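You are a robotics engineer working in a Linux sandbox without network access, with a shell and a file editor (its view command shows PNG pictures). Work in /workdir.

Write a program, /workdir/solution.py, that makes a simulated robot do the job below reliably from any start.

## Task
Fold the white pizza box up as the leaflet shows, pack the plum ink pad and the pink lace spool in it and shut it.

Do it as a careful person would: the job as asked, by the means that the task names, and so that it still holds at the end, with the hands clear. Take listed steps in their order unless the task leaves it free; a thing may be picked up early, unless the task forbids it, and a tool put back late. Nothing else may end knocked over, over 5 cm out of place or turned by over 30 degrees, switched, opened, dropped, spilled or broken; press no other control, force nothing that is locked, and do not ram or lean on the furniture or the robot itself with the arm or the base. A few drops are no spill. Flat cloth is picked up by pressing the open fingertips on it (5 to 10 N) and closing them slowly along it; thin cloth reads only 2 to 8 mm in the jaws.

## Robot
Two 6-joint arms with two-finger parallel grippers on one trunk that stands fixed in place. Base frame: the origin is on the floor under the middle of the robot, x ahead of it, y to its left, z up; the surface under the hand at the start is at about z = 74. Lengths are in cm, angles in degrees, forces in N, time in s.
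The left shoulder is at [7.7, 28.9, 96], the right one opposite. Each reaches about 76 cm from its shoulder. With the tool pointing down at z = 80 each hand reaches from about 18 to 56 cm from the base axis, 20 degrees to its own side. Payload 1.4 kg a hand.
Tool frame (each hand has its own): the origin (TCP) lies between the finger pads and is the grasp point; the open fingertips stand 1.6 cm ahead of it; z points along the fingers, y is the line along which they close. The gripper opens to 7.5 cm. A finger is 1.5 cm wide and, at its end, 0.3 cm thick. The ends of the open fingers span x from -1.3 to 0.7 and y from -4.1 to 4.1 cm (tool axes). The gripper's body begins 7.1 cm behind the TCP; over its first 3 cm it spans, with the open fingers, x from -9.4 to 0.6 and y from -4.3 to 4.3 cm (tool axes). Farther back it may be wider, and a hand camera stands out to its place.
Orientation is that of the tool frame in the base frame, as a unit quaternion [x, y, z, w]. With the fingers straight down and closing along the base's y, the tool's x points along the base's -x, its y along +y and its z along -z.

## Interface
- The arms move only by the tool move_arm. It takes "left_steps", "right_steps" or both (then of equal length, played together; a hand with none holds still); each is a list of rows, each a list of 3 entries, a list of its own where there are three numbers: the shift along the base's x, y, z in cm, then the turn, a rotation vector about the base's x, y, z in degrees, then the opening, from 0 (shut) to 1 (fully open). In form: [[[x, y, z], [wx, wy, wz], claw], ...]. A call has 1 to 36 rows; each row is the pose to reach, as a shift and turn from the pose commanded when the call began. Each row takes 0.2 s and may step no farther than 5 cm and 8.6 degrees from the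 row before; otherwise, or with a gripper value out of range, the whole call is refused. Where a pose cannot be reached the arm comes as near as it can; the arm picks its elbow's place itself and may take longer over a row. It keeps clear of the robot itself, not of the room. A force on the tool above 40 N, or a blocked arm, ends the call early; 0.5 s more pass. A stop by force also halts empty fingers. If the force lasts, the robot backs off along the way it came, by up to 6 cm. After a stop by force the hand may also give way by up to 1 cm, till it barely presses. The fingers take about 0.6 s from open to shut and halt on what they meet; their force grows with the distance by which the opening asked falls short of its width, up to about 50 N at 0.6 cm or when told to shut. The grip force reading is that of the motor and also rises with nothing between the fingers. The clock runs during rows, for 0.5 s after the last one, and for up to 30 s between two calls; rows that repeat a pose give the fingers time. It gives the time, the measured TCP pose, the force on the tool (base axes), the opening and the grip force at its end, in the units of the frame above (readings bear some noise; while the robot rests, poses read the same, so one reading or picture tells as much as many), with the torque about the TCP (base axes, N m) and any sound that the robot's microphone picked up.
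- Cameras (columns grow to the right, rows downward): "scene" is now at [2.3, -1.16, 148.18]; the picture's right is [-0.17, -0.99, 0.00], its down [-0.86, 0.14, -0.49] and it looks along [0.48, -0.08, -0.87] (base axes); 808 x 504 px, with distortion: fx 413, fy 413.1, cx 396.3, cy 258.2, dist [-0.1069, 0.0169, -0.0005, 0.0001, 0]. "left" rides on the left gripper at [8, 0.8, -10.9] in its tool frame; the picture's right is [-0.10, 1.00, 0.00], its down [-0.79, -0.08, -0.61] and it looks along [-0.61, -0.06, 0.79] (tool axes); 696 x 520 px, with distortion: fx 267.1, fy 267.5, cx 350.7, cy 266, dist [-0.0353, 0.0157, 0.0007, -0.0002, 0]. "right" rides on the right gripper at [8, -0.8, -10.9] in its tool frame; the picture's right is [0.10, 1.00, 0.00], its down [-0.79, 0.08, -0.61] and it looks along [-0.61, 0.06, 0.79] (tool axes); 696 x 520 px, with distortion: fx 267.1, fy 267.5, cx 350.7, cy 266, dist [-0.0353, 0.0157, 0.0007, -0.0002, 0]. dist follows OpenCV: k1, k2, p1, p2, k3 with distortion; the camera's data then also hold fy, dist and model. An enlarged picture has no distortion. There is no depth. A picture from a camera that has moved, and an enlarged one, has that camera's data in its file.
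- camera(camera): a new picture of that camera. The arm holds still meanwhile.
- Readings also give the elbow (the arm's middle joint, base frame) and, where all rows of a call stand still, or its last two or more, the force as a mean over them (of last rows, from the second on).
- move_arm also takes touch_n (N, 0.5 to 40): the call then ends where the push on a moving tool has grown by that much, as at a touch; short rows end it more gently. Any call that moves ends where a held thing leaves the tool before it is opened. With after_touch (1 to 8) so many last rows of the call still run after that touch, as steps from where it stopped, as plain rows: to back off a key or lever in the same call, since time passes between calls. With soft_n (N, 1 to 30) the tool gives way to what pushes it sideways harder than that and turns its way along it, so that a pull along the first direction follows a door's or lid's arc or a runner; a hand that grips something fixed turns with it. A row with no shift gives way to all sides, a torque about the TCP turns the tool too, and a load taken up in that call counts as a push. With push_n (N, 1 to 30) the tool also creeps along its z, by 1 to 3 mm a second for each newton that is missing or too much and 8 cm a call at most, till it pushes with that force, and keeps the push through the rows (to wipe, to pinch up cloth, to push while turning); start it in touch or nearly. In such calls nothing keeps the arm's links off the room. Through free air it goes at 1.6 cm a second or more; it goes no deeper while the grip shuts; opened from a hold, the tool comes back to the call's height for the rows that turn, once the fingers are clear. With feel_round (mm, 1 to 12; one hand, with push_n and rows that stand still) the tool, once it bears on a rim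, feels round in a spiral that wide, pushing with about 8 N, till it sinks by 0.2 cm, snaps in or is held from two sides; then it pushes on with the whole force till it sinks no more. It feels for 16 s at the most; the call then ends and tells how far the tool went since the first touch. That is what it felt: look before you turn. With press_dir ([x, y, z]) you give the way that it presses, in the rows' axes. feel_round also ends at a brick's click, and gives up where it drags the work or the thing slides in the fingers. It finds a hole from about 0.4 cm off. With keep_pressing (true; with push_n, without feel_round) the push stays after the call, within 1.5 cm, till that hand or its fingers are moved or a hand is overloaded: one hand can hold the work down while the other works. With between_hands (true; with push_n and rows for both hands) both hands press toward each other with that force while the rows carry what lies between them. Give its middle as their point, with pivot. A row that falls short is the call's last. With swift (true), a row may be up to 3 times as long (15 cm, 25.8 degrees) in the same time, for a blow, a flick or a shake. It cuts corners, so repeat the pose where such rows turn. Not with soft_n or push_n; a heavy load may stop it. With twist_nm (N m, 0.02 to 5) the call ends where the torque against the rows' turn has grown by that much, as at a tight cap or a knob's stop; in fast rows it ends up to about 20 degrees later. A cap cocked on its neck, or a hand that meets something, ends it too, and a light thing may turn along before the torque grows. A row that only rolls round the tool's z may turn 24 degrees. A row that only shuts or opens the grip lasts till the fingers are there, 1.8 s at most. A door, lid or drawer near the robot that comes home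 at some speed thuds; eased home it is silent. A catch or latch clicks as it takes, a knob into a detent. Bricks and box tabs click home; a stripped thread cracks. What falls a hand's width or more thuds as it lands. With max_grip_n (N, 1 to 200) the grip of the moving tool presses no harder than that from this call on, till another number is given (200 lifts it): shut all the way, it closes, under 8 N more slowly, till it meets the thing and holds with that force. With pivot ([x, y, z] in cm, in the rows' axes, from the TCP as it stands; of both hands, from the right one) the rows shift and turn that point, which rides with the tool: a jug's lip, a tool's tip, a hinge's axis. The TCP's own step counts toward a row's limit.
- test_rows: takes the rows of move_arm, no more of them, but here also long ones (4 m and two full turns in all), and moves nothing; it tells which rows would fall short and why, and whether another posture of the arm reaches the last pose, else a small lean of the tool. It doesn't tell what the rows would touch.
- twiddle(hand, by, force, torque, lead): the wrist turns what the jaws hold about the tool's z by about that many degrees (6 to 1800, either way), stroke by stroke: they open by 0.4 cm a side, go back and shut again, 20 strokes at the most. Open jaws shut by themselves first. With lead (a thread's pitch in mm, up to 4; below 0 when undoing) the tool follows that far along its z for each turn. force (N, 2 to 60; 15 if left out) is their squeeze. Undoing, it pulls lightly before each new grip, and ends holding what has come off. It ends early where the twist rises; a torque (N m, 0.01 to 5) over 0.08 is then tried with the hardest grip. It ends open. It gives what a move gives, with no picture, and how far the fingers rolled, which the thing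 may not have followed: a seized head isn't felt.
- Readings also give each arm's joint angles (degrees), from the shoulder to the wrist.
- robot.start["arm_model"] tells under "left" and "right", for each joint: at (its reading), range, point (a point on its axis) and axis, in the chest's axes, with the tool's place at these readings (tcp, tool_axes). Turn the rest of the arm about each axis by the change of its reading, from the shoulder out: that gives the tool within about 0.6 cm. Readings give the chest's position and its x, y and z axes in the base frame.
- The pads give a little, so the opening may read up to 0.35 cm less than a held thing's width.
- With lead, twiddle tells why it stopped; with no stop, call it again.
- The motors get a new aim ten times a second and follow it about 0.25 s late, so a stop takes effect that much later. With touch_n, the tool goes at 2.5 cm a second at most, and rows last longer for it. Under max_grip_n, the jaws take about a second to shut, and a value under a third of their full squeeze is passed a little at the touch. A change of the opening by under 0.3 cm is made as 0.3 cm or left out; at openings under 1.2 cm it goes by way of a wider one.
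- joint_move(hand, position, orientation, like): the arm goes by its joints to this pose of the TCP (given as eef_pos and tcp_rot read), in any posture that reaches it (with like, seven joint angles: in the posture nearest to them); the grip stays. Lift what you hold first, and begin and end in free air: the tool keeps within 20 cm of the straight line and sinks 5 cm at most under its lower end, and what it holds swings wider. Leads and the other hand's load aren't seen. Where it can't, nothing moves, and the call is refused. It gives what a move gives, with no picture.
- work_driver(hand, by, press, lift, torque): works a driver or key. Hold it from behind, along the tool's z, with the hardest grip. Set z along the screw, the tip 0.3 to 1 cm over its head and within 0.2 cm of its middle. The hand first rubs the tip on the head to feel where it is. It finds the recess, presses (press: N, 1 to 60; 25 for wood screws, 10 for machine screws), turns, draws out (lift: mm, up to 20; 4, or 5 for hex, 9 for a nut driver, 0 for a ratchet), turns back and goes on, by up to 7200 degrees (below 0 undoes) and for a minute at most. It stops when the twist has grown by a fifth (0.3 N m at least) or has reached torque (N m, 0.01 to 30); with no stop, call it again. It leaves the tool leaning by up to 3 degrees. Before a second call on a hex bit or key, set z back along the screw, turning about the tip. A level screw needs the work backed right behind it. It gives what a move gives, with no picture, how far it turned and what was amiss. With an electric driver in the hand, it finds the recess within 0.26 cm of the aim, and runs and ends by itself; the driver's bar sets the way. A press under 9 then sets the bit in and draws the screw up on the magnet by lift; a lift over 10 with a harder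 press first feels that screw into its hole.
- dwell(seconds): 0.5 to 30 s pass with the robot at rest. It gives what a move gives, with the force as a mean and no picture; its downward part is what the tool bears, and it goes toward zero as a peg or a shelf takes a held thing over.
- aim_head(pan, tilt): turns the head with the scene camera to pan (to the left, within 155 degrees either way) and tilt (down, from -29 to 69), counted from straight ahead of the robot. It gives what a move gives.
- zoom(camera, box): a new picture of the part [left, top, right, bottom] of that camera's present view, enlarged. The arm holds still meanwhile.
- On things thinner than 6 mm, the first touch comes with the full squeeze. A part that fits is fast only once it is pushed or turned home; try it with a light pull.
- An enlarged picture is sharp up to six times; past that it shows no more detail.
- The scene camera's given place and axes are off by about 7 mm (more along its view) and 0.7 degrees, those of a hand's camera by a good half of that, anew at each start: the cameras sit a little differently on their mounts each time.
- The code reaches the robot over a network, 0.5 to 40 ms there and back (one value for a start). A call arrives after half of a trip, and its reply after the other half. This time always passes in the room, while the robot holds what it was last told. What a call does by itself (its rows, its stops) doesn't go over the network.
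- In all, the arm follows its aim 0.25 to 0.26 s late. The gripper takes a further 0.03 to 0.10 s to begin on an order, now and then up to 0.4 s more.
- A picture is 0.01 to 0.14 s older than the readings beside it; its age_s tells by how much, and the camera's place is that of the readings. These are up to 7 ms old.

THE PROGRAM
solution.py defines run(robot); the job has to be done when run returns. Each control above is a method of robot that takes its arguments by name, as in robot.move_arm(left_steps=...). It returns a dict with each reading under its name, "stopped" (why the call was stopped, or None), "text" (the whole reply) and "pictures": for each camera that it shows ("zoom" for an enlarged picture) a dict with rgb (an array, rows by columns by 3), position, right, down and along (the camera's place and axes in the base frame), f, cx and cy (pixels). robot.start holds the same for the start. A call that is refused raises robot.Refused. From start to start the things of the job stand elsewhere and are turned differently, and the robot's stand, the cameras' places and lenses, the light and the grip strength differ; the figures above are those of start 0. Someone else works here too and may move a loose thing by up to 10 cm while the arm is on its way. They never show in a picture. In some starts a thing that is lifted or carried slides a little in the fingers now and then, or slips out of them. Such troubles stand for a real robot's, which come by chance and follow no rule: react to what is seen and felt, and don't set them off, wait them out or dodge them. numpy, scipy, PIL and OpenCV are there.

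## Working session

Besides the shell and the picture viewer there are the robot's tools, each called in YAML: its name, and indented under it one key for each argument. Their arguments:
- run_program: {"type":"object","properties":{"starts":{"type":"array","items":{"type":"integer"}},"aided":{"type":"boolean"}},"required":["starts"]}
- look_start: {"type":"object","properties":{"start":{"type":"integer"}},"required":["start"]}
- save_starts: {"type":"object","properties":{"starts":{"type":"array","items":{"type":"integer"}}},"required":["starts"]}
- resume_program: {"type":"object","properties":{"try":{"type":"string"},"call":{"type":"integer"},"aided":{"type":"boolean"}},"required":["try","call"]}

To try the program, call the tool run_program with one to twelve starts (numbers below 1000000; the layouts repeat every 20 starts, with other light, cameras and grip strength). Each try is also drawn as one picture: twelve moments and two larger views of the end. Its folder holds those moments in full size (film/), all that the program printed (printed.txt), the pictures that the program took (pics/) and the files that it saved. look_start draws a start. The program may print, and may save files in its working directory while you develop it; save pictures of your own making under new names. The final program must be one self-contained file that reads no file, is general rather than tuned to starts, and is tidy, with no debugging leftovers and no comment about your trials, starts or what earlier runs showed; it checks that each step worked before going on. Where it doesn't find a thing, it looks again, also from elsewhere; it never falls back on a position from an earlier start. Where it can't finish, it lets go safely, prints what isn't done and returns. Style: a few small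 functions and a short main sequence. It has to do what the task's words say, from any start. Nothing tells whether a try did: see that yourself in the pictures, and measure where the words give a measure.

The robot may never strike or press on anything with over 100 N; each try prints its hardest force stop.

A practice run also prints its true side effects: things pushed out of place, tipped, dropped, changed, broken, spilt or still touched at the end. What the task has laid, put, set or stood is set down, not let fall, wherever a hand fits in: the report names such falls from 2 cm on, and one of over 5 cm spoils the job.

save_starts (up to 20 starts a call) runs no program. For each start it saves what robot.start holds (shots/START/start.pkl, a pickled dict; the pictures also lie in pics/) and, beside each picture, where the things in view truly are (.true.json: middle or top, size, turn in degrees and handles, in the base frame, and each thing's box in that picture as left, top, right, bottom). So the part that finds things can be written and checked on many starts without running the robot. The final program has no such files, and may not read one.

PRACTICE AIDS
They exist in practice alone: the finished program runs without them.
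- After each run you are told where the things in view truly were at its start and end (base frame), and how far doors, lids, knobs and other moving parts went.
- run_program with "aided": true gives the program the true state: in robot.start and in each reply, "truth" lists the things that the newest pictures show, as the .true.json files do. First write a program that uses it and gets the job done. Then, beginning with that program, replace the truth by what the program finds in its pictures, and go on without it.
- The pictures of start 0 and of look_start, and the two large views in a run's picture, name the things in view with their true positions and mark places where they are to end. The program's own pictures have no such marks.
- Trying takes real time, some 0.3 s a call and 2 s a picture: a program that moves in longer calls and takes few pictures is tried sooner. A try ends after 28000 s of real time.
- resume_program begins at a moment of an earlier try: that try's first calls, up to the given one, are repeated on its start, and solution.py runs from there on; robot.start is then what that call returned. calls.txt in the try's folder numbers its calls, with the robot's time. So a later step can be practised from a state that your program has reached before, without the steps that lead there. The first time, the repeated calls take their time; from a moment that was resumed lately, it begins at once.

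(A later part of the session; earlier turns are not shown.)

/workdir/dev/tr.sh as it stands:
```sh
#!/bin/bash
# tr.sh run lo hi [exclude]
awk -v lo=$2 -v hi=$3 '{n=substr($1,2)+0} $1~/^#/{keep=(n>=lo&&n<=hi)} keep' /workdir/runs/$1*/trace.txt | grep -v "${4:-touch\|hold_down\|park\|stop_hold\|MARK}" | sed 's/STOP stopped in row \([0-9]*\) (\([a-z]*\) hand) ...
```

run_program:
  starts: [21,36,34,39]
  aided: true

```text
start 21: the program ran to its end; ended at 1200 s after 471 calls; force stops 0; side effects: none; picture: runs/092_start21/film.png
truly, at the start (base frame, cm): white pizza box middle [31.8, -0.9, 74.1], turned -158.0 degrees; plum ink pad middle [32.3, 28.0, 74.8], turned -97.0 degrees; white pizza box inside top [31.9, -1.1, 74.3], turned -158.0 degrees; pink lace spool middle [35.2, -39.3, 74.9], turned -55.0 degrees; white pizza box wall top middle [27.0, 11.2, 74.1], turned to -0.0 degrees (shut 90.0, open 0.0); white pizza box front wall middle [28.0, 8.6, 74.1], turned to -0.0 degrees (shut 90.0, open 0.0); white pizza box inner wall middle [25.9, 13.7, 74.1], turned to 0.0 degrees (shut 90.0, open 0.0); white pizza box left front ear middle [38.2, 12.9, 74.1], turned to -0.0 degrees (shut 90.0, open 0.0); white pizza box right lid wing middle [30.1, -23.7, 74.1], turned to 0.0 degrees (shut 90.0, open 0.0); white pizza box lid middle [39.3, -19.6, 74.1], turned to 0.0 degrees (shut 90.0, open 0.0); white pizza box right back ear middle [25.4, -14.6, 74.1], turned to 0.0 degrees (shut 90.0, open 0.0); white pizza box left side middle [42.1, 3.2, 74.1], turned to 0.0 degrees (shut 90.0, open 0.0); white pizza box lid flap middle [42.8, -28.3, 74.1], turned to 0.0 degrees (shut 90.0, open 0.0); white pizza box back wall middle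 [35.7, -10.5, 74.1], turned to -0.0 degrees (shut 90.0, open 0.0); white pizza box right front ear middle [17.6, 4.7, 74.1], turned to -0.0 degrees (shut 90.0, open 0.0); white pizza box left lid wing middle [48.7, -16.2, 74.1], turned to 0.0 degrees (shut 90.0, open 0.0)
truly, at the end (base frame, cm): white pizza box middle [39.1, 4.8, 74.1], turned -178.0 degrees; plum ink pad middle [41.5, 7.2, 75.1], turned -88.0 degrees; white pizza box inside top [39.1, 4.6, 74.3], turned -178.0 degrees; pink t-shirt middle [51.5, 45.7, 76.2], its own corners (two of the hem, then the upper outer ends) [[53.8, 40.6, 74.3], [50.9, 46.1, 74.2], [57.7, 48.9, 74.1], [40.0, 41.3, 74.1]], the middle of its top edge [48.0, 50.2, 74.2], 22% lying open; white pizza box wall top middle [38.9, 12.4, 79.0], turned to 88.7 degrees (shut 90.0, open 0.0); white pizza box front wall middle [38.9, 12.7, 76.6], turned to 89.4 degrees (shut 90.0, open 0.0); white pizza box inner wall middle [38.9, 12.0, 76.6], turned to 90.6 degrees (shut 90.0, open 0.0); white pizza box lid flap middle [38.9, 11.5, 76.3], turned to 84.5 degrees (shut 90.0, open 0.0); white pizza box right side middle [30.5, 4.5, 76.6], turned to 91.4 degrees (shut 90.0, open 0.0); white pizza box right lid wing middle [30.9, 4.0, 76.8], turned to 89.3 degrees (shut 90.0, open 0.0); white pizza box lid middle [39.1, 4.1, 78.6], turned to 95.0 degrees (shut 90.0, open 0.0)
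truly, parts that move: white pizza box wall top turns from 90 (shut) to 0 (open) degrees: -0 at the start, -0.1 to 97.6 on the way, 88.7 at the end; white pizza box front wall turns from 90 (shut) to 0 (open) degrees: -0 at the start, -0.7 to 91.4 on the way, 89.4 at the end; white pizza box inner wall turns from 90 (shut) to 0 (open) degrees: 0 at the start, 0 to 110.2 on the way, 90.6 at the end; white pizza box left front ear turns from 90 (shut) to 0 (open) degrees: -0 at the start, -65.2 to 152.1 on the way, 89.6 at the end; white pizza box right lid wing turns from 90 (shut) to 0 (open) degrees: 0 at the start, 0 to 151.5 on the way, 89.3 at the end; white pizza box lid turns from 90 (shut) to 0 (open) degrees: 0 at the start, -1.2 to 95 on the way, 95 at the end; white pizza box right back ear turns from 90 (shut) to 0 (open) degrees: 0 at the start, -68.3 to 152 on the way, 90.1 at the end; white pizza box left side turns from 90 (shut) to 0 (open) degrees: 0 at the start, 0 to 156.7 on the way, 91.4 at the end
ALL DONE 471

start 36: the program ran to its end; ended at 1597 s after 627 calls; force stops 0; side effects: none; picture: runs/092_start36/film.png
truly, at the start (base frame, cm): white pizza box middle [27.5, 3.5, 74.1], turned 169.0 degrees; plum ink pad middle [36.3, 30.7, 74.8], turned -66.0 degrees; white pizza box inside top [27.5, 3.4, 74.3], turned 169.0 degrees; pink lace spool middle [35.5, -39.2, 74.9], turned -123.0 degrees; white pizza box front wall middle [29.5, 13.7, 74.1], turned to -0.0 degrees (shut 90.0, open 0.0); white pizza box wall top middle [30.1, 16.4, 74.1], turned to -0.0 degrees (shut 90.0, open 0.0); white pizza box inner wall middle [30.6, 19.0, 74.1], turned to 0.0 degrees (shut 90.0, open 0.0); white pizza box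 left front ear middle [40.4, 11.7, 74.1], turned to -0.0 degrees (shut 90.0, open 0.0); white pizza box left side middle [38.4, 1.4, 74.1], turned to 0.0 degrees (shut 90.0, open 0.0); white pizza box back wall middle [25.5, -6.6, 74.1], turned to -0.0 degrees (shut 90.0, open 0.0); white pizza box right front ear middle [18.7, 16.0, 74.1], turned to -0.0 degrees (shut 90.0, open 0.0); white pizza box lid middle [23.6, -16.2, 74.1], turned to -0.0 degrees (shut 90.0, open 0.0); white pizza box right side middle [16.7, 5.7, 74.1], turned to 0.0 degrees (shut 90.0, open 0.0); white pizza box left back ear middle [36.4, -8.7, 74.1], turned to 0.0 degrees (shut 90.0, open 0.0); white pizza box left lid wing middle [33.4, -18.4, 74.1], turned to 0.0 degrees (shut 90.0, open 0.0); white pizza box right back ear middle [14.7, -4.4, 74.1], turned to 0.0 degrees (shut 90.0, open 0.0)
truly, at the end (base frame, cm): white pizza box middle [42.3, 24.6, 74.1], turned 173.0 degrees; plum ink pad middle [45.2, 26.2, 75.1], turned -96.0 degrees; white pizza box inside top [42.3, 24.4, 74.3], turned 173.0 degrees; pink lace spool middle [38.1, 22.5, 75.2], turned -137.0 degrees; white pizza box wall top middle [43.2, 32.2, 79.0], turned to 85.1 degrees (shut 90.0, open 0.0); white pizza box front wall middle [43.3, 32.5, 76.6], turned to 89.4 degrees (shut 90.0, open 0.0); white pizza box inner wall middle [43.2, 31.8, 76.6], turned to 94.0 degrees (shut 90.0, open 0.0); white pizza box right side middle [33.8, 25.7, 76.6], turned to 91.4 degrees (shut 90.0, open 0.0); pink t-shirt middle [51.5, 50.7, 76.2], its own corners (two of the hem, then the upper outer ends) [[53.8, 45.7, 74.3], [50.9, 51.1, 74.2], [57.7, 54.0, 74.1], [40.0, 46.3, 74.1]], the middle of its top edge [48.0,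 55.3, 74.2], 22% lying open; white pizza box right lid wing middle [32.6, 13.5, 85.6], turned to 89.1 degrees (shut 90.0, open 0.0); white pizza box right back ear middle [35.5, 17.8, 76.5], turned to 89.7 degrees (shut 90.0, open 0.0); white pizza box left side middle [50.9, 23.5, 76.6], turned to 88.9 degrees (shut 90.0, open 0.0); white pizza box lid flap middle [40.4, 9.4, 93.1], turned to 58.4 degrees (shut 90.0, open 0.0); white pizza box lid middle [40.5, 10.9, 84.6], turned to 21.3 degrees (shut 90.0, open 0.0); white pizza box back wall middle [41.1, 15.1, 75.9], turned to 47.5 degrees (shut 90.0, open 0.0); white pizza box left back ear middle [47.3, 16.3, 76.6], turned to 89.6 degrees (shut 90.0, open 0.0)
truly, parts that move: white pizza box front wall turns from 90 (shut) to 0 (open) degrees: -0 at the start, -1.7 to 91.5 on the way, 89.4 at the end; white pizza box wall top turns from 90 (shut) to 0 (open) degrees: -0 at the start, -0.1 to 98.6 on the way, 85.1 at the end; white pizza box inner wall turns from 90 (shut) to 0 (open) degrees: 0 at the start, 0 to 108.2 on the way, 94 at the end; white pizza box left front ear turns from 90 (shut) to 0 (open) degrees: -0 at the start, -70.1 to 152.4 on the way, 89.6 at the end; white pizza box left side turns from 90 (shut) to 0 (open) degrees: 0 at the start, 0 to 158.1 on the way, 88.9 at the end; white pizza box back wall turns from 90 (shut) to 0 (open) degrees: -0 at the start, -2.2 to 91.4 on the way, 47.5 at the end; white pizza box right front ear turns from 90 (shut) to 0 (open) degrees: -0 at the start, -69.3 to 152.9 on the way, 89.6 at the end; white pizza box lid turns from 90 (shut) to 0 (open) degrees: -0 at the start, -0.4 to 41.7 on the way, 21.3 at the end
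UNFINISHED shut the lid 627

start 34: the program ran to its end; ended at 1149 s after 460 calls; force stops 0; side effects: none; picture: runs/092_start34/film.png
truly, at the start (base frame, cm): white pizza box middle [27.3, 3.4, 74.1], turned -162.0 degrees; plum ink pad middle [31.9, 35.3, 74.8], turned -51.0 degrees; white pizza box inside top [27.4, 3.2, 74.3], turned -162.0 degrees; pink lace spool middle [35.6, -35.8, 74.9], turned -87.0 degrees; white pizza box lid middle [33.5, -15.7, 74.1], turned to 0.0 degrees (shut 90.0, open 0.0); white pizza box back wall middle [30.5, -6.4, 74.1], turned to -0.0 degrees (shut 90.0, open 0.0); white pizza box right lid wing middle [24.1, -19.1, 74.1], turned to 0.0 degrees (shut 90.0, open 0.0); white pizza box front wall middle [24.1, 13.2, 74.1], turned to -0.0 degrees (shut 90.0, open 0.0); white pizza box left front ear middle [34.6, 16.8, 74.1], turned to -0.0 degrees (shut 90.0, open 0.0); white pizza box wall top middle [23.3, 15.8, 74.1], turned to -0.0 degrees (shut 90.0, open 0.0); white pizza box right back ear middle [20.0, -9.8, 74.1], turned to 0.0 degrees (shut 90.0, open 0.0); white pizza box inner wall middle [22.4, 18.4, 74.1], turned to 0.0 degrees (shut 90.0, open 0.0); white pizza box lid flap middle [36.4, -24.6, 74.1], turned to 0.0 degrees (shut 90.0, open 0.0); white pizza box left lid wing middle [43.2, -12.9, 74.1], turned to 0.0 degrees (shut 90.0, open 0.0); white pizza box left side middle [37.8, 6.8, 74.1], turned to 0.0 degrees (shut 90.0, open 0.0); white pizza box left back ear middle [41.0, -2.9, 74.1], turned to 0.0 degrees (shut 90.0, open 0.0)
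truly, at the end (base frame, cm): white pizza box middle [42.0, 6.1, 74.1], turned 180.0 degrees; plum ink pad middle [44.6, 8.1, 75.1], turned -91.0 degrees; pink t-shirt middle [51.5, 55.7, 76.2], its own corners (two of the hem, then the upper outer ends) [[53.8, 50.6, 74.3], [50.9, 56.1, 74.2], [57.7, 58.9, 74.1], [40.0, 51.3, 74.1]], the middle of its top edge [48.0, 60.2, 74.2], 22% lying open; white pizza box wall top middle [42.1, 13.7, 79.0], turned to 87.5 degrees (shut 90.0, open 0.0); white pizza box front wall middle [42.1, 14.0, 76.6], turned to 89.4 degrees (shut 90.0, open 0.0); white pizza box inner wall middle [42.1, 13.3, 76.6], turned to 91.7 degrees (shut 90.0, open 0.0); white pizza box lid flap middle [42.0, 12.8, 76.3], turned to 84.6 degrees (shut 90.0, open 0.0); white pizza box right side middle [33.4, 6.1, 76.6], turned to 91.5 degrees (shut 90.0, open 0.0); white pizza box right lid wing middle [33.8, 5.7, 76.8], turned to 89.1 degrees (shut 90.0, open 0.0); white pizza box lid middle [42.0, 5.4, 78.6], turned to 95.0 degrees (shut 90.0, open 0.0)
truly, parts that move: white pizza box lid turns from 90 (shut) to 0 (open) degrees: 0 at the start, -1.2 to 95 on the way, 95 at the end; white pizza box back wall turns from 90 (shut) to 0 (open) degrees: -0 at the start, -0.1 to 90.6 on the way, 87.5 at the end; white pizza box right lid wing turns from 90 (shut) to 0 (open) degrees: 0 at the start, 0 to 151.5 on the way, 89.1 at the end; white pizza box front wall turns from 90 (shut) to 0 (open) degrees: -0 at the start, -0.5 to 91.5 on the way, 89.4 at the end; white pizza box left front ear turns from 90 (shut) to 0 (open) degrees: -0 at the start, -71.9 to 152.5 on the way, 89.6 at the end; white pizza box wall top turns from 90 (shut) to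 0 (open) degrees: -0 at the start, -0.2 to 89.4 on the way, 87.5 at the end; white pizza box right back ear turns from 90 (shut) to 0 (open) degrees: 0 at the start, -64.6 to 151.9 on the way, 90 at the end; white pizza box inner wall turns from 90 (shut) to 0 (open) degrees: 0 at the start, -0.1 to 110.3 on the way, 91.7 at the end
ALL DONE 460

start 39: the program ran to its end; ended at 1118 s after 441 calls; force stops 0; side effects: none; picture: runs/092_start39/film.png
truly, at the start (base frame, cm): white pizza box middle [35.8, -14.7, 74.1], turned 164.0 degrees; plum ink pad middle [44.8, 18.7, 74.8], turned -110.0 degrees; white pizza box inside top [35.8, -14.9, 74.3], turned 164.0 degrees; pink lace spool middle [45.4, -48.9, 74.9], turned -109.0 degrees; white pizza box right front ear middle [28.1, -1.6, 74.1], turned to -0.0 degrees (shut 90.0, open 0.0); white pizza box left lid wing middle [39.8, -37.1, 74.1], turned to 0.0 degrees (shut 90.0, open 0.0); white pizza box lid middle [30.3, -34.1, 74.1], turned to -0.0 degrees (shut 90.0, open 0.0); white pizza box lid flap middle [27.7, -43.0, 74.1], turned to 0.0 degrees (shut 90.0, open 0.0); white pizza box wall top middle [39.4, -2.1, 74.1], turned to -0.0 degrees (shut 90.0, open 0.0); white pizza box inner wall middle [40.1, 0.4, 74.1], turned to -0.0 degrees (shut 90.0, open 0.0); white pizza box front wall middle [38.6, -4.8, 74.1], turned to -0.0 degrees (shut 90.0, open 0.0); white pizza box left back ear middle [43.6, -27.6, 74.1], turned to 0.0 degrees (shut 90.0, open 0.0); white pizza box right side middle [25.2, -11.7, 74.1], turned to -0.0 degrees (shut 90.0, open 0.0); white pizza box back wall middle [33.0, -24.6, 74.1], turned to -0.0 degrees (shut 90.0, open 0.0); white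 pizza box right lid wing middle [20.5, -31.6, 74.1], turned to 0.0 degrees (shut 90.0, open 0.0); white pizza box right back ear middle [22.4, -21.5, 74.1], turned to 0.0 degrees (shut 90.0, open 0.0)
truly, at the end (base frame, cm): white pizza box middle [42.8, 6.8, 74.1], turned -180.0 degrees; plum ink pad middle [45.3, 9.2, 75.1], turned 91.0 degrees; white pizza box wall top middle [42.8, 14.4, 79.0], turned to 89.6 degrees (shut 90.0, open 0.0); white pizza box front wall middle [42.8, 14.8, 76.6], turned to 89.4 degrees (shut 90.0, open 0.0); white pizza box inner wall middle [42.8, 14.1, 76.6], turned to 89.8 degrees (shut 90.0, open 0.0); pink t-shirt middle [61.5, 40.7, 76.2], its own corners (two of the hem, then the upper outer ends) [[63.8, 35.6, 74.3], [60.9, 41.1, 74.2], [67.7, 43.9, 74.1], [50.0, 36.3, 74.1]], the middle of its top edge [58.0, 45.2, 74.2], 22% lying open; white pizza box lid flap middle [42.8, 13.6, 76.3], turned to 84.6 degrees (shut 90.0, open 0.0); white pizza box right side middle [34.1, 6.8, 76.6], turned to 89.6 degrees (shut 90.0, open 0.0); white pizza box right lid wing middle [34.6, 6.3, 76.8], turned to 89.2 degrees (shut 90.0, open 0.0); white pizza box lid middle [42.8, 6.1, 78.6], turned to 94.9 degrees (shut 90.0, open 0.0)
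truly, parts that move: white pizza box right front ear turns from 90 (shut) to 0 (open) degrees: -0 at the start, -41.5 to 152.6 on the way, 89.6 at the end; white pizza box left lid wing turns from 90 (shut) to 0 (open) degrees: 0 at the start, 0 to 150.7 on the way, 88.9 at the end; white pizza box lid turns from 90 (shut) to 0 (open) degrees: -0 at the start, -0.3 to 94.9 on the way, 94.9 at the end; white pizza box lid flap turns from 90 (shut) to 0 (open) degrees: 0 at the start, -2.3 to 104.7 on the way, 84.6 at the end; white pizza box wall top turns from 90 (shut) to 0 (open) degrees: -0 at the start, -0 to 98 on the way, 89.6 at the end; white pizza box inner wall turns from 90 (shut) to 0 (open) degrees: -0 at the start, -0 to 110 on the way, 89.8 at the end; white pizza box front wall turns from 90 (shut) to 0 (open) degrees: -0 at the start, -1.3 to 91.6 on the way, 89.4 at the end; white pizza box left back ear turns from 90 (shut) to 0 (open) degrees: 0 at the start, -73.8 to 152.4 on the way, 90.3 at the end
ALL DONE 441
```

```bash
cd /workdir; for s in 21 36 34 39; do echo "--- $s"; grep "==\|Stopped\|STOP" runs/092_start$s/trace.txt | grep -v "left the tool\|== find\|== measure" | cut -c1-170; done
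```

```text
--- 21
== move the plum ink pad out of the way #67-80
== move the pink lace spool out of the way #80-81
== crease the near side #81-101 at [33. 0. 22.] near=7
== crease the far side #101-145 at [37. -2. 12.] far=16
== bend the far side #145-158 at [37. -2. 12.] far=52
== stand the far side up #158-179 at [37. -2. 12.] far=92
#184 raise_side STOP ["right hand out of reach, approached as far as the arm can: row 21 (row 21: the arm would meet the robot's body; short by 0.6 cm and 0.0 degrees)"]
Stopped: out of reach, approached as far as the arm can: row 21 (row 
== stand the near side up #179-220 at [40. 6. 2.] near=92/93
== fold the far front ear in #220-244 at [39. 6. 5.] ffe=91/90
== fold the near front ear in #244-259 at [39. 6. 4.] nfe=92/90
== fold the far back ear in #259-283 at [38. 5. -1.] fbe=90
== fold the near back ear in #283-299 at [38. 5. -1.] nbe=90
== lift the front #299-315 at [38. 4. -1.] front=0/1 inner=16/5
== raise the front wall #315-329 at [38. 4. -1.] front=48/52 front=48/52 front=48/52 inner=27/7
== lock the inner wall #329-364 at [37. 4. -1.] front=90/89
== raise the back wall #364-379 at [37. 4. -1.] back=42/41
== fold the near wing in #379-390 at [43. 15. -1.] nw=93/90
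== fold the far wing in #390-401 at [39. 10. -9.] fw=85
== fold the flap in #401-411 at [39. 8. -4.] flap=59
== pack the plum ink pad #411-430
== pack the pink lace spool #430-446
== shut the lid #446-471 at [41. 6. 2.] back=88 back=88 lid=94/95
--- 36
== move the plum ink pad out of the way #67-80
== move the pink lace spool out of the way #80-81
== crease the near side #81-113 at [33. 9. -1.] near=8/8
== crease the far side #113-159 at [36. 6. -2.] far=48
== stand the far side up #159-267 at [34. 6. -1.] far=93/94
== bend the near side #267-288 at [39. 8. -11.] near=30/30
== stand the near side up #288-311 at [39. 8. -11.] near=93/93
== fold the far front ear in #311-328 at [39. 8. -11.] ffe=90/90
== fold the near front ear in #328-344 at [39. 8. -11.] nfe=91/90
== fold the far back ear in #344-369 at [34. 5. 2.] fbe=91
== fold the near back ear in #369-384 at [34. 5. 1.] nbe=91
== lift the front #384-401 at [34. 5. 1.] front=0/0 inner=17/11
== raise the front wall #401-415 at [34. 5. 1.] front=48/52 front=48/52 front=48/52 inner=27/12
== lock the inner wall #415-447 at [35. 4. -5.] front=90/89
== raise the back wall #447-462 at [35. 5. -5.] back=38/42
== fold the near wing in #462-473 at [41. 12. -10.] nw=88/89
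== fold the far wing in #473-484 at [36. 11. -15.] fw=90
== fold the flap in #484-494 at [38. 7. -5.] flap=57
== pack the plum ink pad #494-513
== pack the pink lace spool #513-530
== shut the lid #530-625 at [41. 24. -6.] back=40 back=40 lid=31/21
--- 34
== move the plum ink pad out of the way #67-80
== move the pink lace spool out of the way #80-81
== crease the near side #81-128 at [35. 7. 5.] near=8/8
== crease the far side #128-174 at [37. 6. -1.] far=16
== bend the far side #174-187 at [37. 6. -1.] far=53
== stand the far side up #187-208 at [37. 6. -1.] far=94
== stand the near side up #208-227 at [37. 6. -1.] near=93/93
== fold the far front ear in #227-244 at [37. 6. -1.] ffe=90/90
== fold the near front ear in #244-260 at [37. 6. -1.] nfe=92/90
== fold the far back ear in #260-276 at [37. 6. -1.] fbe=91
== fold the near back ear in #276-291 at [37. 6. -1.] nbe=90
== lift the front #291-309 at [38. 6. -1.] front=0/0 inner=18/11
== raise the front wall #309-323 at [38. 6. -1.] front=48/52 front=48/52 front=48/52 inner=24/12
== lock the inner wall #323-359 at [36. 1. 2.] front=90/89
== raise the back wall #359-377 at [38. 17. -5.] back=40/42
== fold the near wing in #377-388 at [43. 17. -1.] nw=89/90
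== fold the far wing in #388-399 at [38. 9. -14.] fw=87
== fold the flap in #399-409 at [39. 7. -4.] flap=61
== pack the plum ink pad #409-428
== pack the pink lace spool #428-444
== shut the lid #444-460 at [42. 7. 0.] back=88 back=88 lid=94/95
--- 39
== move the plum ink pad out of the way #67-80
== move the pink lace spool out of the way #80-81
== crease the near side #81-130 at [39. 4. 2.] near=9
== crease the far side #130-148 at [39. 4. 1.] far=10
== bend the far side #148-162 at [39. 4. 1.] far=54
== stand the far side up #162-184 at [39. 4. 1.] far=94
== stand the near side up #184-205 at [39. 4. 1.] near=88
== fold the far front ear in #205-222 at [39. 4. 1.] ffe=90/90
== fold the near front ear in #222-238 at [39. 4. 2.] nfe=91/90
== fold the far back ear in #238-254 at [39. 4. 2.] fbe=90
== fold the near back ear in #254-269 at [39. 4. 2.] nbe=90/90
== lift the front #269-287 at [39. 4. 2.] front=0/1 inner=29/15
== raise the front wall #287-301 at [39. 4. 1.] front=48/49 front=48/49 front=48/49 inner=37/15
== lock the inner wall #301-335 at [39. 2. 7.] front=90/89
== raise the back wall #335-353 at [42. 9. -8.] back=40/42
== fold the near wing in #353-364 at [46. 13. -4.] nw=91
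== fold the far wing in #364-375 at [42. 10. -10.] fw=87
== fold the flap in #375-385 at [39. 6. -7.] flap=60
== pack the plum ink pad #385-408
== pack the pink lace spool #408-425
== shut the lid #425-441 at [42. 6. 1.] back=88 back=88 lid=91/95
```

```bash
cd /workdir && dev/tr.sh 092_start36 528 627 "touch\|hold_down\|stop_hold\|MARK" | head -90
```

```text
#528 look [41.1 7.6 0.7] [-1 -0.3 0.7] fit 0.99
== pack the pink lace spool #513-530
#531 pinch_wall<carry<make_room L[-0.75 7.63 12.09]|2 w4.2 [42.1 7.9 0 0 ]
#532 look [41.1 7.6 0.7] [-1 -0.3 0.7] fit 0.99
#533 pinch_wall<carry<make_room L[-0.68 7.49 4 ]|3 w0.9 [42.1 7.9 0 0 ] inner=92
#534 pinch_wall<carry<make_room L[-0.68 7.49 4 ]|3 w0.9 [42.1 7.9 0 0 ]
#535 carry<make_room L[-1.56 6.56 4.07]|6 w0.9 [40.9 7 -3 0 ]
#536 look [39.9 6.7 -2.5] [-1 -0.3 0.5] fit 0.99 back=40/39 lid=7/7
#537 release_wall<shut L[-0.67 7.5 11.94]|3 w3.0 [40.8 7 -3 0 ]
#538 park<release_wall<shut [40.8 7 -3 0 ]
#539 look [39.8 6.6 -2.7] [-1 -0.4 0.3] fit 0.99
#540 shut L[0.36 12.73 10.73]|2 w1.0 [40.8 7 -3 0 ]
#541 look [39.8 6.6 -2.5] [-1 -0.4 0.5] fit 0.99
#542 shut [40.8 7 -3 0 ]
#543 shut L[0.15 9.5 5.44]|3 w1.0 R[0.21 -21.62 6.68]|3 w7.5 [40.8 7 -3 0 ]
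#544 shut L[0.11 9.17 5.52]|2 w1.0 R[0.01 -9.69 8.03]|3 w7.5 [40.8 6.9 -3 0 ] back=89 lid=12
#545 shut R[0.56 -6.27 8.45]|39 w7.4 [41.6 8 0 0 ] fbe=108 nbe=106 back=91 lid=41 fw=87
#546 shut L[0.3 10.09 10.8 ]|4 w0.0 R[0.78 -5.13 8.38]|12 w7.5 [41.5 9.6 1 0 ] nbe=109 fw=85
#547 shut L[-0.03 7.13 10.13]|2 w0.0 R[0.58 -4.55 8.47]|5 w7.5 [41.3 10.3 0 0 ] fbe=101 nbe=101
#548 shut L[-0.09 7.6 6.68]|3 w0.0 R[0.83 -1.91 8.6 ]|14 w7.5 [41.8 13.3 -2 0 ]
#549 shut L[-0.78 14.69 13.57]|2 w1.0 R[-0.02 -5.68 6.11]|4 w7.5 [41.9 15.3 -3 0 ] fbe=90 nbe=90 back=68 lid=23
#550 shut R[-0.32 -4.92 4.99]|6 w7.5 [42 16.5 -5 0 ] back=70 lid=25
#552 shut [42 16.7 -5 0 ] lid=20
#553 park<shut [42 16.7 -5 0 ] back=47
#556 look [40.9 16.3 -4.1] [-1.1 -0.4 0.9] fit 0.96 back=43/47 lid=26
#557 shut L[0.23 12.74 10.71]|3 w1.0 [42 16.7 -5 0 ]
#558 look [40.9 16.3 -4.1] [-1.1 -0.4 0.9] fit 0.96
#559 shut [42 16.7 -5 0 ]
#560 shut L[0.15 9.54 5.24]|4 w1.0 R[0.14 -17.96 6.69]|4 w7.5 [42 16.5 -5 0 ]
#561 shut L[0.26 9.12 5.56]|4 w1.0 R[0.07 -8.32 7.85]|3 w7.5 [42 16.4 -5 0 ] back=89 lid=26
#562 shut R[0.59 -6.3 8.51]|35 w7.4 [42.9 17.5 -1 0 ] fbe=107 nbe=107 back=91 lid=41 fw=82
#563 shut L[0.18 9.87 10.38]|6 w0.0 R[0.78 -5.23 8.44]|11 w7.5 [42.8 19 -1 0 ]
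#564 shut L[0.08 6.99 10.19]|6 w0.0 R[0.45 -4.44 8.57]|4 w7.5 [42.5 20 -1 0 ] fbe=96 nbe=96
#565 shut L[0.1 7.31 6.96]|2 w0.0 R[0.7 -1.86 8.76]|12 w7.5 [43 22.8 -1 0 ]
#566 shut L[-0.89 14.67 13.49]|5 w1.0 R[-0.07 -5.91 5.91]|2 w7.5 [43 24.8 -2 0 ] fbe=90 nbe=90 back=68 lid=23
#567 shut R[-0.1 -5.08 4.57]|5 w7.5 [43 25.1 -3 0 ] back=75 lid=26
#569 shut [43 25.5 -4 0 ] back=47 lid=21
#570 park<shut [43 25.5 -4 0 ]
#573 look [41.8 25.1 -2.5] [-1.2 -0.4 1.5] fit 0.94 back=41 lid=26/21
#574 pinch_wall<carry<make_room L[-0.8 7.62 12.11]|4 w4.0 [43 25.5 -4 0 ]
#575 look [41.8 25.1 -2.7] [-1.2 -0.4 1.3] fit 0.93
#576 pinch_wall<carry<make_room L[-0.63 7.59 4.08]|3 w0.9 [42.9 25.4 -4 0 ] top=87
#577 pinch_wall<carry<make_room L[-0.63 7.59 4.08]|4 w0.9 [42.9 25.4 -4 0 ]
#578 carry<make_room L[-1.89 -3.96 4.14]|5 w0.9 [40.9 14.1 -5 0 ]
#579 look [39.9 13.7 -4.2] [-1 -0.4 0.8] fit 0.96 back=45/46 lid=22/20
#580 release_wall<shut L[-0.74 7.56 11.86]|3 w3.0 [40.9 14.1 -5 0 ]
#581 park<release_wall<shut [40.9 14.1 -5 0 ]
#582 look [39.9 13.7 -4.2] [-1 -0.4 0.8] fit 0.96
#583 shut L[0.25 12.71 10.52]|1 w1.0 [40.9 14.1 -5 0 ]
#584 look [39.8 13.7 -4.2] [-1.1 -0.4 0.8] fit 0.96
#585 shut [40.9 14.1 -5 0 ]
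#586 shut L[0.21 9.48 5.32]|4 w1.0 R[0.1 -18.13 6.97]|4 w7.5 [40.9 14.1 -5 0 ]
#587 shut L[0.23 9.15 5.42]|5 w1.0 R[0.18 -8.43 7.9 ]|4 w7.5 [40.9 13.9 -5 0 ] back=90 lid=23
#588 shut R[0.41 -6.39 8.43]|34 w7.4 [41.6 14.9 -3 0 ] fbe=113 nbe=112 back=91 lid=41 fw=77
#589 shut L[0.09 9.93 10.27]|5 w0.0 R[0.63 -5.19 8.35]|11 w7.5 [41.5 16.5 -1 0 ] fbe=108 nbe=108
#590 shut L[-0.05 6.91 10.1 ]|2 w0.0 R[0.45 -4.42 8.5 ]|3 w7.5 [41.4 17.4 -1 0 ] fbe=97 nbe=97
#591 shut L[0 7.45 6.83]|4 w0.0 R[0.68 -1.84 8.74]|14 w7.5 [41.9 20.2 -2 0 ]
#592 shut L[-0.8 14.75 13.51]|2 w1.0 R[0.17 -5.77 6.12]|3 w7.5 [42 22.4 -3 0 ] fbe=90 nbe=90 back=68 lid=23 fw=76
#593 shut R[-0.19 -5.15 4.78]|10 w7.5 [42 22.6 -3 0 ] back=74 lid=26
#595 shut [42 22.9 -4 0 ] far=89 back=48 lid=21
#596 park<shut [42 22.9 -4 0 ]
#599 look [40.9 22.6 -3.5] [-1.1 -0.3 0.5] fit 0.94 back=12 lid=65/21
#600 pinch_wall<carry<make_room L[-0.84 7.64 12 ]|2 w4.0 [42 22.9 -4 0 ]
#601 look [40.9 22.6 -3.5] [-1.1 -0.3 0.5] fit 0.92
#602 pinch_wall<carry<make_room L[-0.7 7.53 3.98]|3 w0.9 [42 22.9 -4 0 ] inner=95
#603 pinch_wall<carry<make_room L[-0.7 7.53 3.98]|3 w0.9 [42 22.9 -4 0 ]
#604 carry<make_room L[-1.31 -0.13 4.05]|5 w0.9 [40.6 15.4 -6 0 ]
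#605 look [39.6 15 -5 ] [-1 -0.4 1 ] fit 0.95 back=40/47 lid=29/21
#606 release_wall<shut L[-0.75 7.54 11.76]|2 w3.0 [40.6 15.4 -6 0 ] top=85
#607 park<release_wall<shut [40.6 15.4 -6 0 ]
#608 look [39.6 15 -5 ] [-1 -0.4 1 ] fit 0.96
#609 shut L[0.23 12.72 10.58]|2 w1.0 [40.6 15.4 -6 0 ]
#610 look [39.6 15 -5 ] [-1 -0.4 1 ] fit 0.96
#611 shut [40.6 15.4 -6 0 ]
#612 shut L[0.16 9.42 5.2 ]|5 w1.0 R[0.14 -18.19 6.51]|4 w7.5 [40.6 15.2 -6 0 ]
#613 shut L[0.14 9.14 5.49]|6 w1.0 R[0.04 -8 7.93]|4 w7.5 [40.5 15.2 -6 0 ] back=90 lid=29
#614 shut R[0.78 -6.2 8.51]|32 w7.4 [41.5 16.3 -1 0 ] fbe=108 nbe=108 lid=41
#615 shut L[0.26 9.95 10.35]|4 w0.0 R[0.85 -5.29 8.43]|11 w7.5 [41.4 17.7 -2 0 ]
#616 shut L[0.04 6.92 10.11]|4 w0.0 R[0.6 -4.45 8.59]|4 w7.5 [41.3 18.7 -2 0 ] fbe=97 nbe=97
#617 shut L[0.08 7.34 6.8 ]|4 w0.0 R[0.81 -1.88 8.8 ]|13 w7.5 [41.9 21.4 -4 0 ]
#618 shut L[-0.87 14.74 13.57]|6 w1.0 R[0.11 -5.75 6.11]|3 w7.5 [42.3 24.4 -7 0 ] fbe=90 nbe=90 back=64 lid=24
#619 shut R[-0.08 -5.1 4.73]|7 w7.5 [42.3 24.4 -7 0 ] back=71 lid=26
#621 shut [42.3 24.6 -7 0 ] lid=21
#622 park<shut [42.3 24.6 -7 0 ]
#625 look [41.2 24.2 -6.2] [-1.1 -0.4 0.8] fit 0.95 back=40 lid=31/21
== shut the lid #530-625 at [41 24 -6.] back=40 back=40 lid=31/21
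#626 park<withdraw [42.3 24.6 -7 0 ]
#627 park<withdraw [42.3 24.6 -7 0 ]
calls 627 real 2090s
```

```bash
cd /workdir && dev/tr.sh 092_start36 128 268 | cut -c1-130 | grep -v "^#[0-9]* raise_side L.*\] F" | head -80
```

```text
#128 look [36.6 9 -0.5] [-1.1 -0.4 0.5] fit 1.00
#129 drag<carry<make_room L[2.8 4.7 10.55]|3 w2.1 R[2.88 -15.9 10.71]|3 w0.0 [37.7 9.4 -1 0 ]
#130 look [36.6 9 -0.5] [-1.1 -0.4 0.5] fit 1.00
#131 drag<carry<make_room L[2.78 4.75 2.8 ]|2 w0.0 R[2.91 -15.83 2.71]|2 w0.0 [37.7 9.4 -1 0 ]
#139 drag<carry<make_room L[1.91 0.26 1.8 ]|5 w0.0 R[2.23 -20 1.92]|8 w0.0 [37.1 5.7 -1 0 ]
#140 drag<carry<make_room L[1.86 0.55 10.27]|1 w0.0 R[2.26 -20.06 10.61]|4 w0.0 [37.1 5.7 -1 0 ]
#142 look [36 5.4 -0.7] [-1.1 -0.3 0.3] fit 1.00
#144 look [36 5.4 -0.7] [-1.1 -0.3 0.3] fit 1.00
#147 lift_edge<crease_side R[-11.38 -4.4 2.97]|2 w6.0 [37.1 5.7 -1 0 ] F[ 0.4 2 -3.6]
#150 lift_edge<crease_side R[-11.35 -4.79 1.83]|8 w6.0 [37.1 5.7 -1 0 ] F[ 1.9 5.8 -13.7]
#151 lift_edge<crease_side R[-10.54 -4.9 1.81]|15 w6.1 [37.1 5.7 -1 0 ] F[ 12.4 6.5 -14.6]
#152 lift_edge<crease_side [39.6 5.9 -3 42 ] far=41 near=40 back=13 lid=6 fw=6 F[ 3.2 -1.7 -0.4]
#154 lift_edge<crease_side L[9.85 -3.62 1.65]|7 w0.0 [37.2 5.9 -3 2 ] far=2 near=19 back=0 lid=-0 fw=1 F[-0.1 -1.1 1.6]
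#159 look [36.1 5.6 -1.9] [-1.1 -0.3 1.1] fit 0.99 near=20/19 far=48
== crease the far side #113-159 at [36 6 -2.] far=48
#160 drag<carry<make_room L[3.62 5.39 10.73]|3 w1.8 R[3.94 -15 10.69]|2 w0.0 [37.2 5.9 -3 0 ]
#161 look [36.1 5.6 -1.9] [-1.1 -0.3 1.1] fit 1.00
#162 drag<carry<make_room L[3.58 5.41 2.84]|2 w0.0 R[4.11 -15.25 2.83]|2 w0.0 [37.2 5.9 -3 0 ]
#170 drag<carry<make_room L[0.92 5.74 1.86]|7 w0.0 R[1.96 -14.81 1.86]|8 w0.0 [35.2 6.4 -2 0 ]
#171 drag<carry<make_room L[1.24 5.81 10.52]|2 w0.0 R[2.02 -14.71 10.43]|3 w0.0 [35.2 6.4 -2 0 ]
#173 look [34.2 6 -1.2] [-1 -0.4 0.8] fit 1.00
#175 look [34.1 5.9 -1.2] [-1.1 -0.5 0.8] fit 0.99
#180 raise_side L[8.27 0.97 4.32]|4 w3.0 [35.3 6.4 -2 0 ] far=11 F[-0 0.7 2.2]
#190 look [34.2 5.9 -1 ] [-1 -0.4 1 ] fit 1.00 far=46 ffe=-8/0 fbe=5
#192 look [34.1 5.9 -1.2] [-1.1 -0.4 0.8] fit 0.99
#197 raise_side L[8.23 1.01 4.34]|5 w2.9 [35.3 6.3 -2 0 ] far=13 F[0.3 0.1 1.2]
#208 look [34.2 5.8 -1 ] [-1.1 -0.5 1 ] fit 1.00 far=13 ffe=0/0 fbe=-3
#210 look [34.2 5.9 -1 ] [-1.1 -0.4 1 ] fit 1.00
#215 raise_side L[10 0.82 5.33]|7 w3.0 [35.3 6.3 -2 0 ] far=98 F[-3.9 -0.5 -1.1]
#216 raise_side L[9.58 0.69 4.64]|5 w3.0 [35.3 6.3 -2 0 ] far=106 F[-3.9 -1.6 -5.2]
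#217 raise_side L[8.74 0.78 4.06]|5 w3.0 [35.3 6.3 -2 0 ] far=125 F[-3.3 0.3 -4.9]
#218 raise_side L[8.45 0.74 3.61]|4 w3.0 [35.3 6.3 -2 0 ] far=134 F[-3.6 0.4 -3.9]
#219 raise_side L[8.28 0.71 3.55]|9 w3.0 [35.3 6.3 -2 0 ] far=136 ffe=-2 fbe=-2 F[-4.4 0.1 -4.1]
#220 raise_side L[8.25 0.72 3.5 ]|5 w3.0 [35.3 6.3 -2 0 ] ffe=-4 fbe=-4 F[-5.2 0.2 -4.4]
#221 raise_side L[8.14 0.71 3.44]|6 w3.0 [35.3 6.3 -2 0 ] far=138 ffe=-6 fbe=-6 F[-6.1 0.9 -3.6]
#222 raise_side L[8.06 0.68 3.47]|10 w3.0 [35.3 6.3 -2 0 ] ffe=-8 fbe=-8 F[-7.1 0.6 -3.3]
#223 raise_side L[7.79 0.64 3.59]|8 w3.0 [35.3 6.3 -2 0 ] far=140 ffe=-10 fbe=-10 F[-7.9 0.2 -4.3]
#224 raise_side L[7.58 0.64 3.51]|8 w3.0 [35.3 6.3 -2 0 ] far=142 ffe=-14 fbe=-14 F[-8.4 0.9 -4 ]
#225 raise_side L[7.54 0.68 3.43]|9 w3.0 [35.3 6.3 -2 0 ] ffe=-17 fbe=-17 F[-9.1 0.4 -4.6]
#226 raise_side L[7.46 0.63 3.4 ]|9 w3.0 [35.3 6.3 -2 0 ] far=143 ffe=-19 fbe=-19 F[-9.7 0.7 -4.9]
#227 raise_side L[7.39 0.67 3.35]|12 w3.0 [35.3 6.3 -2 0 ] ffe=-21 fbe=-21 F[-10.4 0.6 -5.1]
#228 raise_side L[7.21 0.69 3.22]|13 w3.0 [35.3 6.3 -2 0 ] far=145 ffe=-24 fbe=-24 F[-10.8 1.2 -4 ]
#229 raise_side L[7.17 0.68 3.17]|11 w3.0 [35.3 6.3 -2 0 ] ffe=-26 fbe=-26 F[-11.5 0.2 -5.1]
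#230 raise_side L[7.08 0.7 3.11]|13 w3.0 [35.3 6.3 -2 0 ] far=147 F[-12.1 0.5 -5.5]
#231 raise_side L[6.97 0.74 3.04]|16 w3.0 [35.3 6.3 -2 0 ] ffe=-30 fbe=-30 F[-12.8 0.5 -6 ]
#232 raise_side L[6.91 0.74 2.96]|18 w3.0 [35.3 6.3 -2 0 ] far=149 ffe=-34 fbe=-34 F[-13.7 0.2 -7 ]
#233 raise_side L[6.78 0.74 2.83]|14 w2.9 [35.3 6.3 -2 0 ] far=151 ffe=-44 fbe=-44 F[-14.3 1 -6.6]
#234 raise_side L[6.17 0.72 2.76]|14 w3.0 [35.3 6.3 -2 0 ] far=157 ffe=-63 fbe=-63 F[-14 1.1 -5.8]
#236 raise_side L[11.94 0.7 11.21]|2 w3.0 [35.2 6.3 -2 0 ] far=81 ffe=-31 fbe=-32 F[-0.1 1.5 2.7]
#241 look [34.2 5.9 -1.2] [-1.1 -0.4 0.8] fit 1.00 far=80/81 ffe=-32/-31 fbe=-34
#243 look [34.2 5.9 -1.2] [-1.1 -0.4 0.8] fit 1.00
#248 raise_side L[10.13 0.87 4.48]|1 w3.0 [35.3 6.3 -2 0 ] far=102 F[-1.3 0.7 2.2]
#249 raise_side L[9.78 0.83 4.27]|4 w3.0 [35.3 6.3 -2 0 ] far=109 F[-1.4 -0.9 -1.6]
#250 raise_side L[9.56 0.87 4.08]|2 w3.0 [35.3 6.3 -2 0 ] far=114 F[-1.9 -1.4 -3.8]
#251 raise_side L[9.06 0.88 3.77]|4 w3.0 [35.3 6.3 -2 0 ] far=125 F[-2 0 -2.7]
#252 raise_side L[8.81 0.86 3.53]|4 w3.0 [35.3 6.3 -2 0 ] far=131 F[-2.9 -0 -1.9]
#253 raise_side L[8.13 0.88 3.44]|7 w3.0 [35.3 6.3 -2 0 ] far=142 F[-3 -0.2 -1.6]
#254 raise_side L[7.9 0.87 3.27]|9 w3.0 [35.3 6.3 -2 0 ] far=146 F[-3.3 0.2 -0.8]
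#255 raise_side L[7.82 0.86 3.18]|7 w3.0 [35.3 6.3 -2 0 ] ffe=-35 fbe=-35 F[-4 -1.2 -3.1]
#256 raise_side L[7.75 0.88 3.07]|7 w3.0 [35.3 6.3 -2 0 ] far=148 ffe=-40 fbe=-40 F[-4.7 -0.5 -4.2]
#257 raise_side L[7.63 0.85 2.94]|9 w3.0 [35.3 6.3 -2 0 ] far=150 ffe=-45 fbe=-45 F[-5.5 -0.4 -5.3]
#258 raise_side L[7.57 0.89 2.81]|9 w3.0 [35.3 6.3 -2 0 ] far=152 ffe=-51 fbe=-51 F[-6.2 -0.7 -6.8]
#259 raise_side L[7.45 0.91 2.62]|7 w3.0 [35.3 6.3 -2 0 ] far=155 ffe=-61 fbe=-61 F[-6.7 -0 -6.7]
#260 raise_side L[7.33 0.89 2.47]|11 w3.0 [35.3 6.3 -2 0 ] far=158 ffe=-69 fbe=-69 F[-7.3 0.1 -6.7]
#262 raise_side L[12.31 0.63 10.62]|2 w3.0 [35.3 6.3 -2 0 ] far=94 ffe=-39 fbe=-39 F[-0.2 1.2 2.4]
#267 look [34.2 5.9 -1.2] [-1.1 -0.4 0.8] fit 1.00 far=93/94 ffe=-41/-39 fbe=-40
== stand the far side up #159-267 at [34 6 -1.] far=93/94
#268 pinch_wall<carry<make_room L[7.77 -0.13 12.29]|6 w4.2 [35.3 6.3 -2 0 ]
```

```bash
cd /workdir && cat dev/load.py | head -70; cat dev/ang.py; cat dev/evalfit.py
```

```text
"""exec this to get the final program's names (offline work)"""
import sys,pickle,json,glob,time
_src=''.join(open(f).read() for f in sorted(glob.glob('/workdir/src/*.py')))
open('/tmp/all.py','w').write(_src)
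exec(compile(_src,'/tmp/all.py','exec'))
np.set_printoptions(precision=2,suppress=True,linewidth=200)
class Dummy:
    start=pickle.load(open('/workdir/shots/17/start.pkl','rb'))
def states():
    """(step, angles before) through the job"""
    c=Cell(Dummy()); c.distances=np.full(GRID.shape[:2],50.0); out=[]
    for st in [*tray_steps(),*lid_steps(),Step('shut',shut,{})]:
        if 'bend the near' in st.what: continue
        out.append((st,dict(c.angles)))
        c.clicks=2*('front' in c.angles and c.angles['front']>85); r=Rehearsal(c,partial(st.act,attempt=0)); c.angles=r.angles
        if 'crease the far' in st.what: c.angles['near']=32
        if 'lift the front' in st.what: c.angles['front']=3
    return out
import zlib
def pic(path):
    p=json.load(open(path[:-4]+'.json')); p['rgb']=cv2.imread(path)[...,::-1].copy(); return p
def cell_of(run,tag='ready'):
    d=pickle.loads(zlib.decompress(pickle.load(open(glob.glob(f'/workdir/runs/{run}')[0]+'/marks.pkl','rb'))[tag])); cell=Cell(Dummy())
    for h,(x,droop) in d.pop("x").items(): cell.model[h].x=x
    cell.eye=Camera.__new__(Camera); cell.eye.__dict__.update(d.pop("eye"),image=np.zeros((504,808,3),np.float32))
    cell.items={n:(PAD if n==PAD.name else SPOOL,p) for n,p in d.pop("items").items()}; d.pop('calls'); cell.__dict__.update(d); return cell
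def log_of(run): return pickle.load(open(glob.glob(f'/workdir/runs/{run}')[0]+'/log.pkl','rb'))
def sheet(ims,cols=3,w=530,out='/tmp/a.png'):
    ims=[cv2.imread(p) if isinstance(p,str) else np.ascontiguousarray(p[...,::-1]) for p in ims]
    ims=[cv2.resize(i,(w,int(w*i.shape[0]/i.shape[1])),interpolation=cv2.INTER_AREA) for i in ims]
    h=max(i.shape[0] for i in ims); S=np.zeros(((len(ims)+cols-1)//cols*h,cols*w,3),np.uint8)
    for k,i in enumerate(ims): S[k//cols*h:k//cols*h+i.shape[0],k%cols*w:(k%cols+1)*w]=i
    cv2.imwrite(out,S)
import functools
@functools.lru_cache
def white_of(run):
    d=glob.glob(f'/workdir/runs/{run}')[0]; w=Camera(pic(sorted(glob.glob(d+'/pics/*zoom.png'))[0])).whiteness(); w=w[(w>.7)&(w<1.15)]
    c=np.percentile(w,90)
    for _ in range(2): c=np.median(w[w>0.93*c])
    return c
def look_data(run,n):
    """camera, evidence, cell args of the look that ended at call n"""
    log,looks=log_of(run); d=glob.glob(f'/workdir/runs/{run}')[0]
    k,p,R,args,out=[l for l in looks if l[0]==n][-1]
    i=[j for j,l in enumerate(looks) if l[0]==n][-1]
    zs=sorted(glob.glob(d+'/pics/*zoom.png'),key=lambda s:int(s.split('/')[-1].split('_')[0])); allz=[x[0] for x in log if x[1]=='zoom']
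    cam=Camera(pic(zs[len(zs)-len(allz)+allz.index(n)])).at(p,R)
    r=[x[4] for x in log if x[0]==n][0]
    arms=[links(h,joints(h,np.array(r[h+'_eef_pos']),Rotation.from_quat(r[h+'_tcp_rot']).as_matrix())) for h in HANDS]
    return cam,card_evidence(cam,hidden_by_robot(cam,arms),white_of(run)),args,out,r
def overlay(cam,ev,place,angles):
    im=np.clip(cam.image,0,255).astype(np.uint8); m=drawn(cam,box_at(*place),angles,np.zeros(ev.shape,np.uint8))&3
    e=np.dstack([(127+120*ev).astype(np.uint8)]*3); cv2.drawContours(e,cv2.findContours(m,cv2.RETR_LIST,cv2.CHAIN_APPROX_NONE)[0],-1,(255,0,0),1)
    return im,e
def true_box(r):
    t=r.get('truth') or []; t=t['things'] if isinstance(t,dict) else t
    b=[x for x in t if x['name']=='white pizza box'][0]
    return np.array([*b['centre'][:2],(b['yaw']+360)%360-180])
def backdrop_of(cam,obst):
    rows, columns = np.array([(20, 90), (20, 170), (80, 90), (80, 170)]).T
    lift = cv2.getPerspectiveTransform(np.float32([columns, rows]).T.copy(), np.float32(cam.pixels(GRID[rows, columns])))
    return cv2.warpPerspective(cv2.morphologyEx(obst,cv2.MORPH_CLOSE,np.ones((1,31))), lift, cam.image.shape[1::-1])
import sys,pickle,glob
N={"left side":"far","right side":"near","left front ear":"ffe","right front ear":"nfe","left back ear":"fbe","right back ear":"nbe","front wall":"front","wall top":"top","inner wall":"inner","back wall":"back","lid":"lid","lid flap":"flap","left lid wing":"fw","right lid wing":"nw"}
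log,_=pickle.load(open(glob.glob('/workdir/runs/'+sys.argv[1])[0]+'/log.pkl','rb'))
want=sys.argv[2].split(','); lo,hi=map(int,sys.argv[3:5]) if len(sys.argv)>3 else (0,9999); last={}
for n,c,w,a,r in log:
    t=r.get('truth') or []; t=t['things'] if isinstance(t,dict) else t
    A={N[x['name'][16:]]:x['now'] for x in t if x['name'][16:] in N and 'now' in x}
    ch={k:A[k] for k in want if k in A and abs(A[k]-last.get(k,-99))>=0.3}; last.update(ch)
    if ch and lo<=n<=hi: print(n,w[:14],f"t={r['t']:.0f}",*(f"{k}={v}" for k,v in ch.items()))
"""evalfit.py thresh run...: refit all looks that have free creases, compare with truth"""
exec(open('/workdir/dev/load.py').read())
from collections import defaultdict
NAMES = {"left side": "far", "right side": "near", "left front ear": "far front ear", "right front ear": "near front ear", "left back ear": "far back ear", "right back ear": "near back ear", "front wall": "front", "wall top": "top", "inner wall": "inner", "back wall": "back", "lid": "lid", "lid flap": "flap", "left lid wing": "far wing", "right lid wing": "near wing"}
err=defaultdict(list); T=[]; dp=[]
for run in sys.argv[2:]:
    log,looks=log_of(run); marks=pickle.load(open(glob.glob(f'/workdir/runs/{run}')[0]+'/marks.pkl','rb'))
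    obst=cell_of(run,list(marks)[-1]).obstacles if marks else np.zeros(GRID.shape[:2],np.uint8)
    obst=cv2.morphologyEx(obst,cv2.MORPH_CLOSE,np.ones((1,31)))
    seen={}; at={}
    for n,c,w,a,r in log:
        t=r.get('truth') or []; t=t['things'] if isinstance(t,dict) else t
        for x in t:
            if x['name'][16:] in NAMES and 'now' in x: seen[NAMES[x['name'][16:]]]=(x['now'],n)
            if x['name']=='white pizza box' and 'centre' in x: seen['place']=np.array([*x['centre'][:2],(x['yaw']+360)%360-180])
        at[n]=dict(seen)
    mine=[]
    for l in looks:
        if not l[3][2]: continue
        n=l[0]; cam,ev,(place,angles,free),out,r=look_data(run,n)
        rows, columns = np.array([(20, 90), (20, 170), (80, 90), (80, 170)]).T
        lift = cv2.getPerspectiveTransform(np.float32([columns, rows]).T.copy(), np.float32(cam.pixels(GRID[rows, columns])))
        t=time.time(); new=fit_box(cam,ev,cv2.warpPerspective(obst, lift, cam.image.shape[1::-1]),place,angles,free); T.append(time.time()-t)
        if 'place' in at[n]: mine.append((n,out[0]-at[n]['place'],new[0]-at[n]['place'],new[2]))
        for k in free:
            if k in at[n] and n-at[n][k][1]<7:
                e=(out[1][k]-at[n][k][0],new[1][k]-at[n][k][0]); err[k].append(e)
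                if abs(e[1])>float(sys.argv[1]): print(run,n,k,f'true {at[n][k][0]:.0f} old {out[1][k]:.0f} new {new[1][k]:.0f} fit {new[2]:.2f}')
    med=np.median([m[2] for m in mine],0)
    for n,o,w,f in mine:
        dp.append((o-med,w-med))
        if abs((w-med)*[1,1,.3]).max()>.45 or f<.9: print(run,n,'place',(o-med).round(1),(w-med).round(1),f'fit {f:.2f}')
for k,e in err.items(): e=np.array(e); print(k.ljust(15),len(e),'median',np.median(e,0).round(1),'max',abs(e).max(0).round(1))
print('time',np.mean(T).round(1),np.max(T).round(1),'place',np.mean(dp,0).ravel(),np.std(dp,0).ravel())
```

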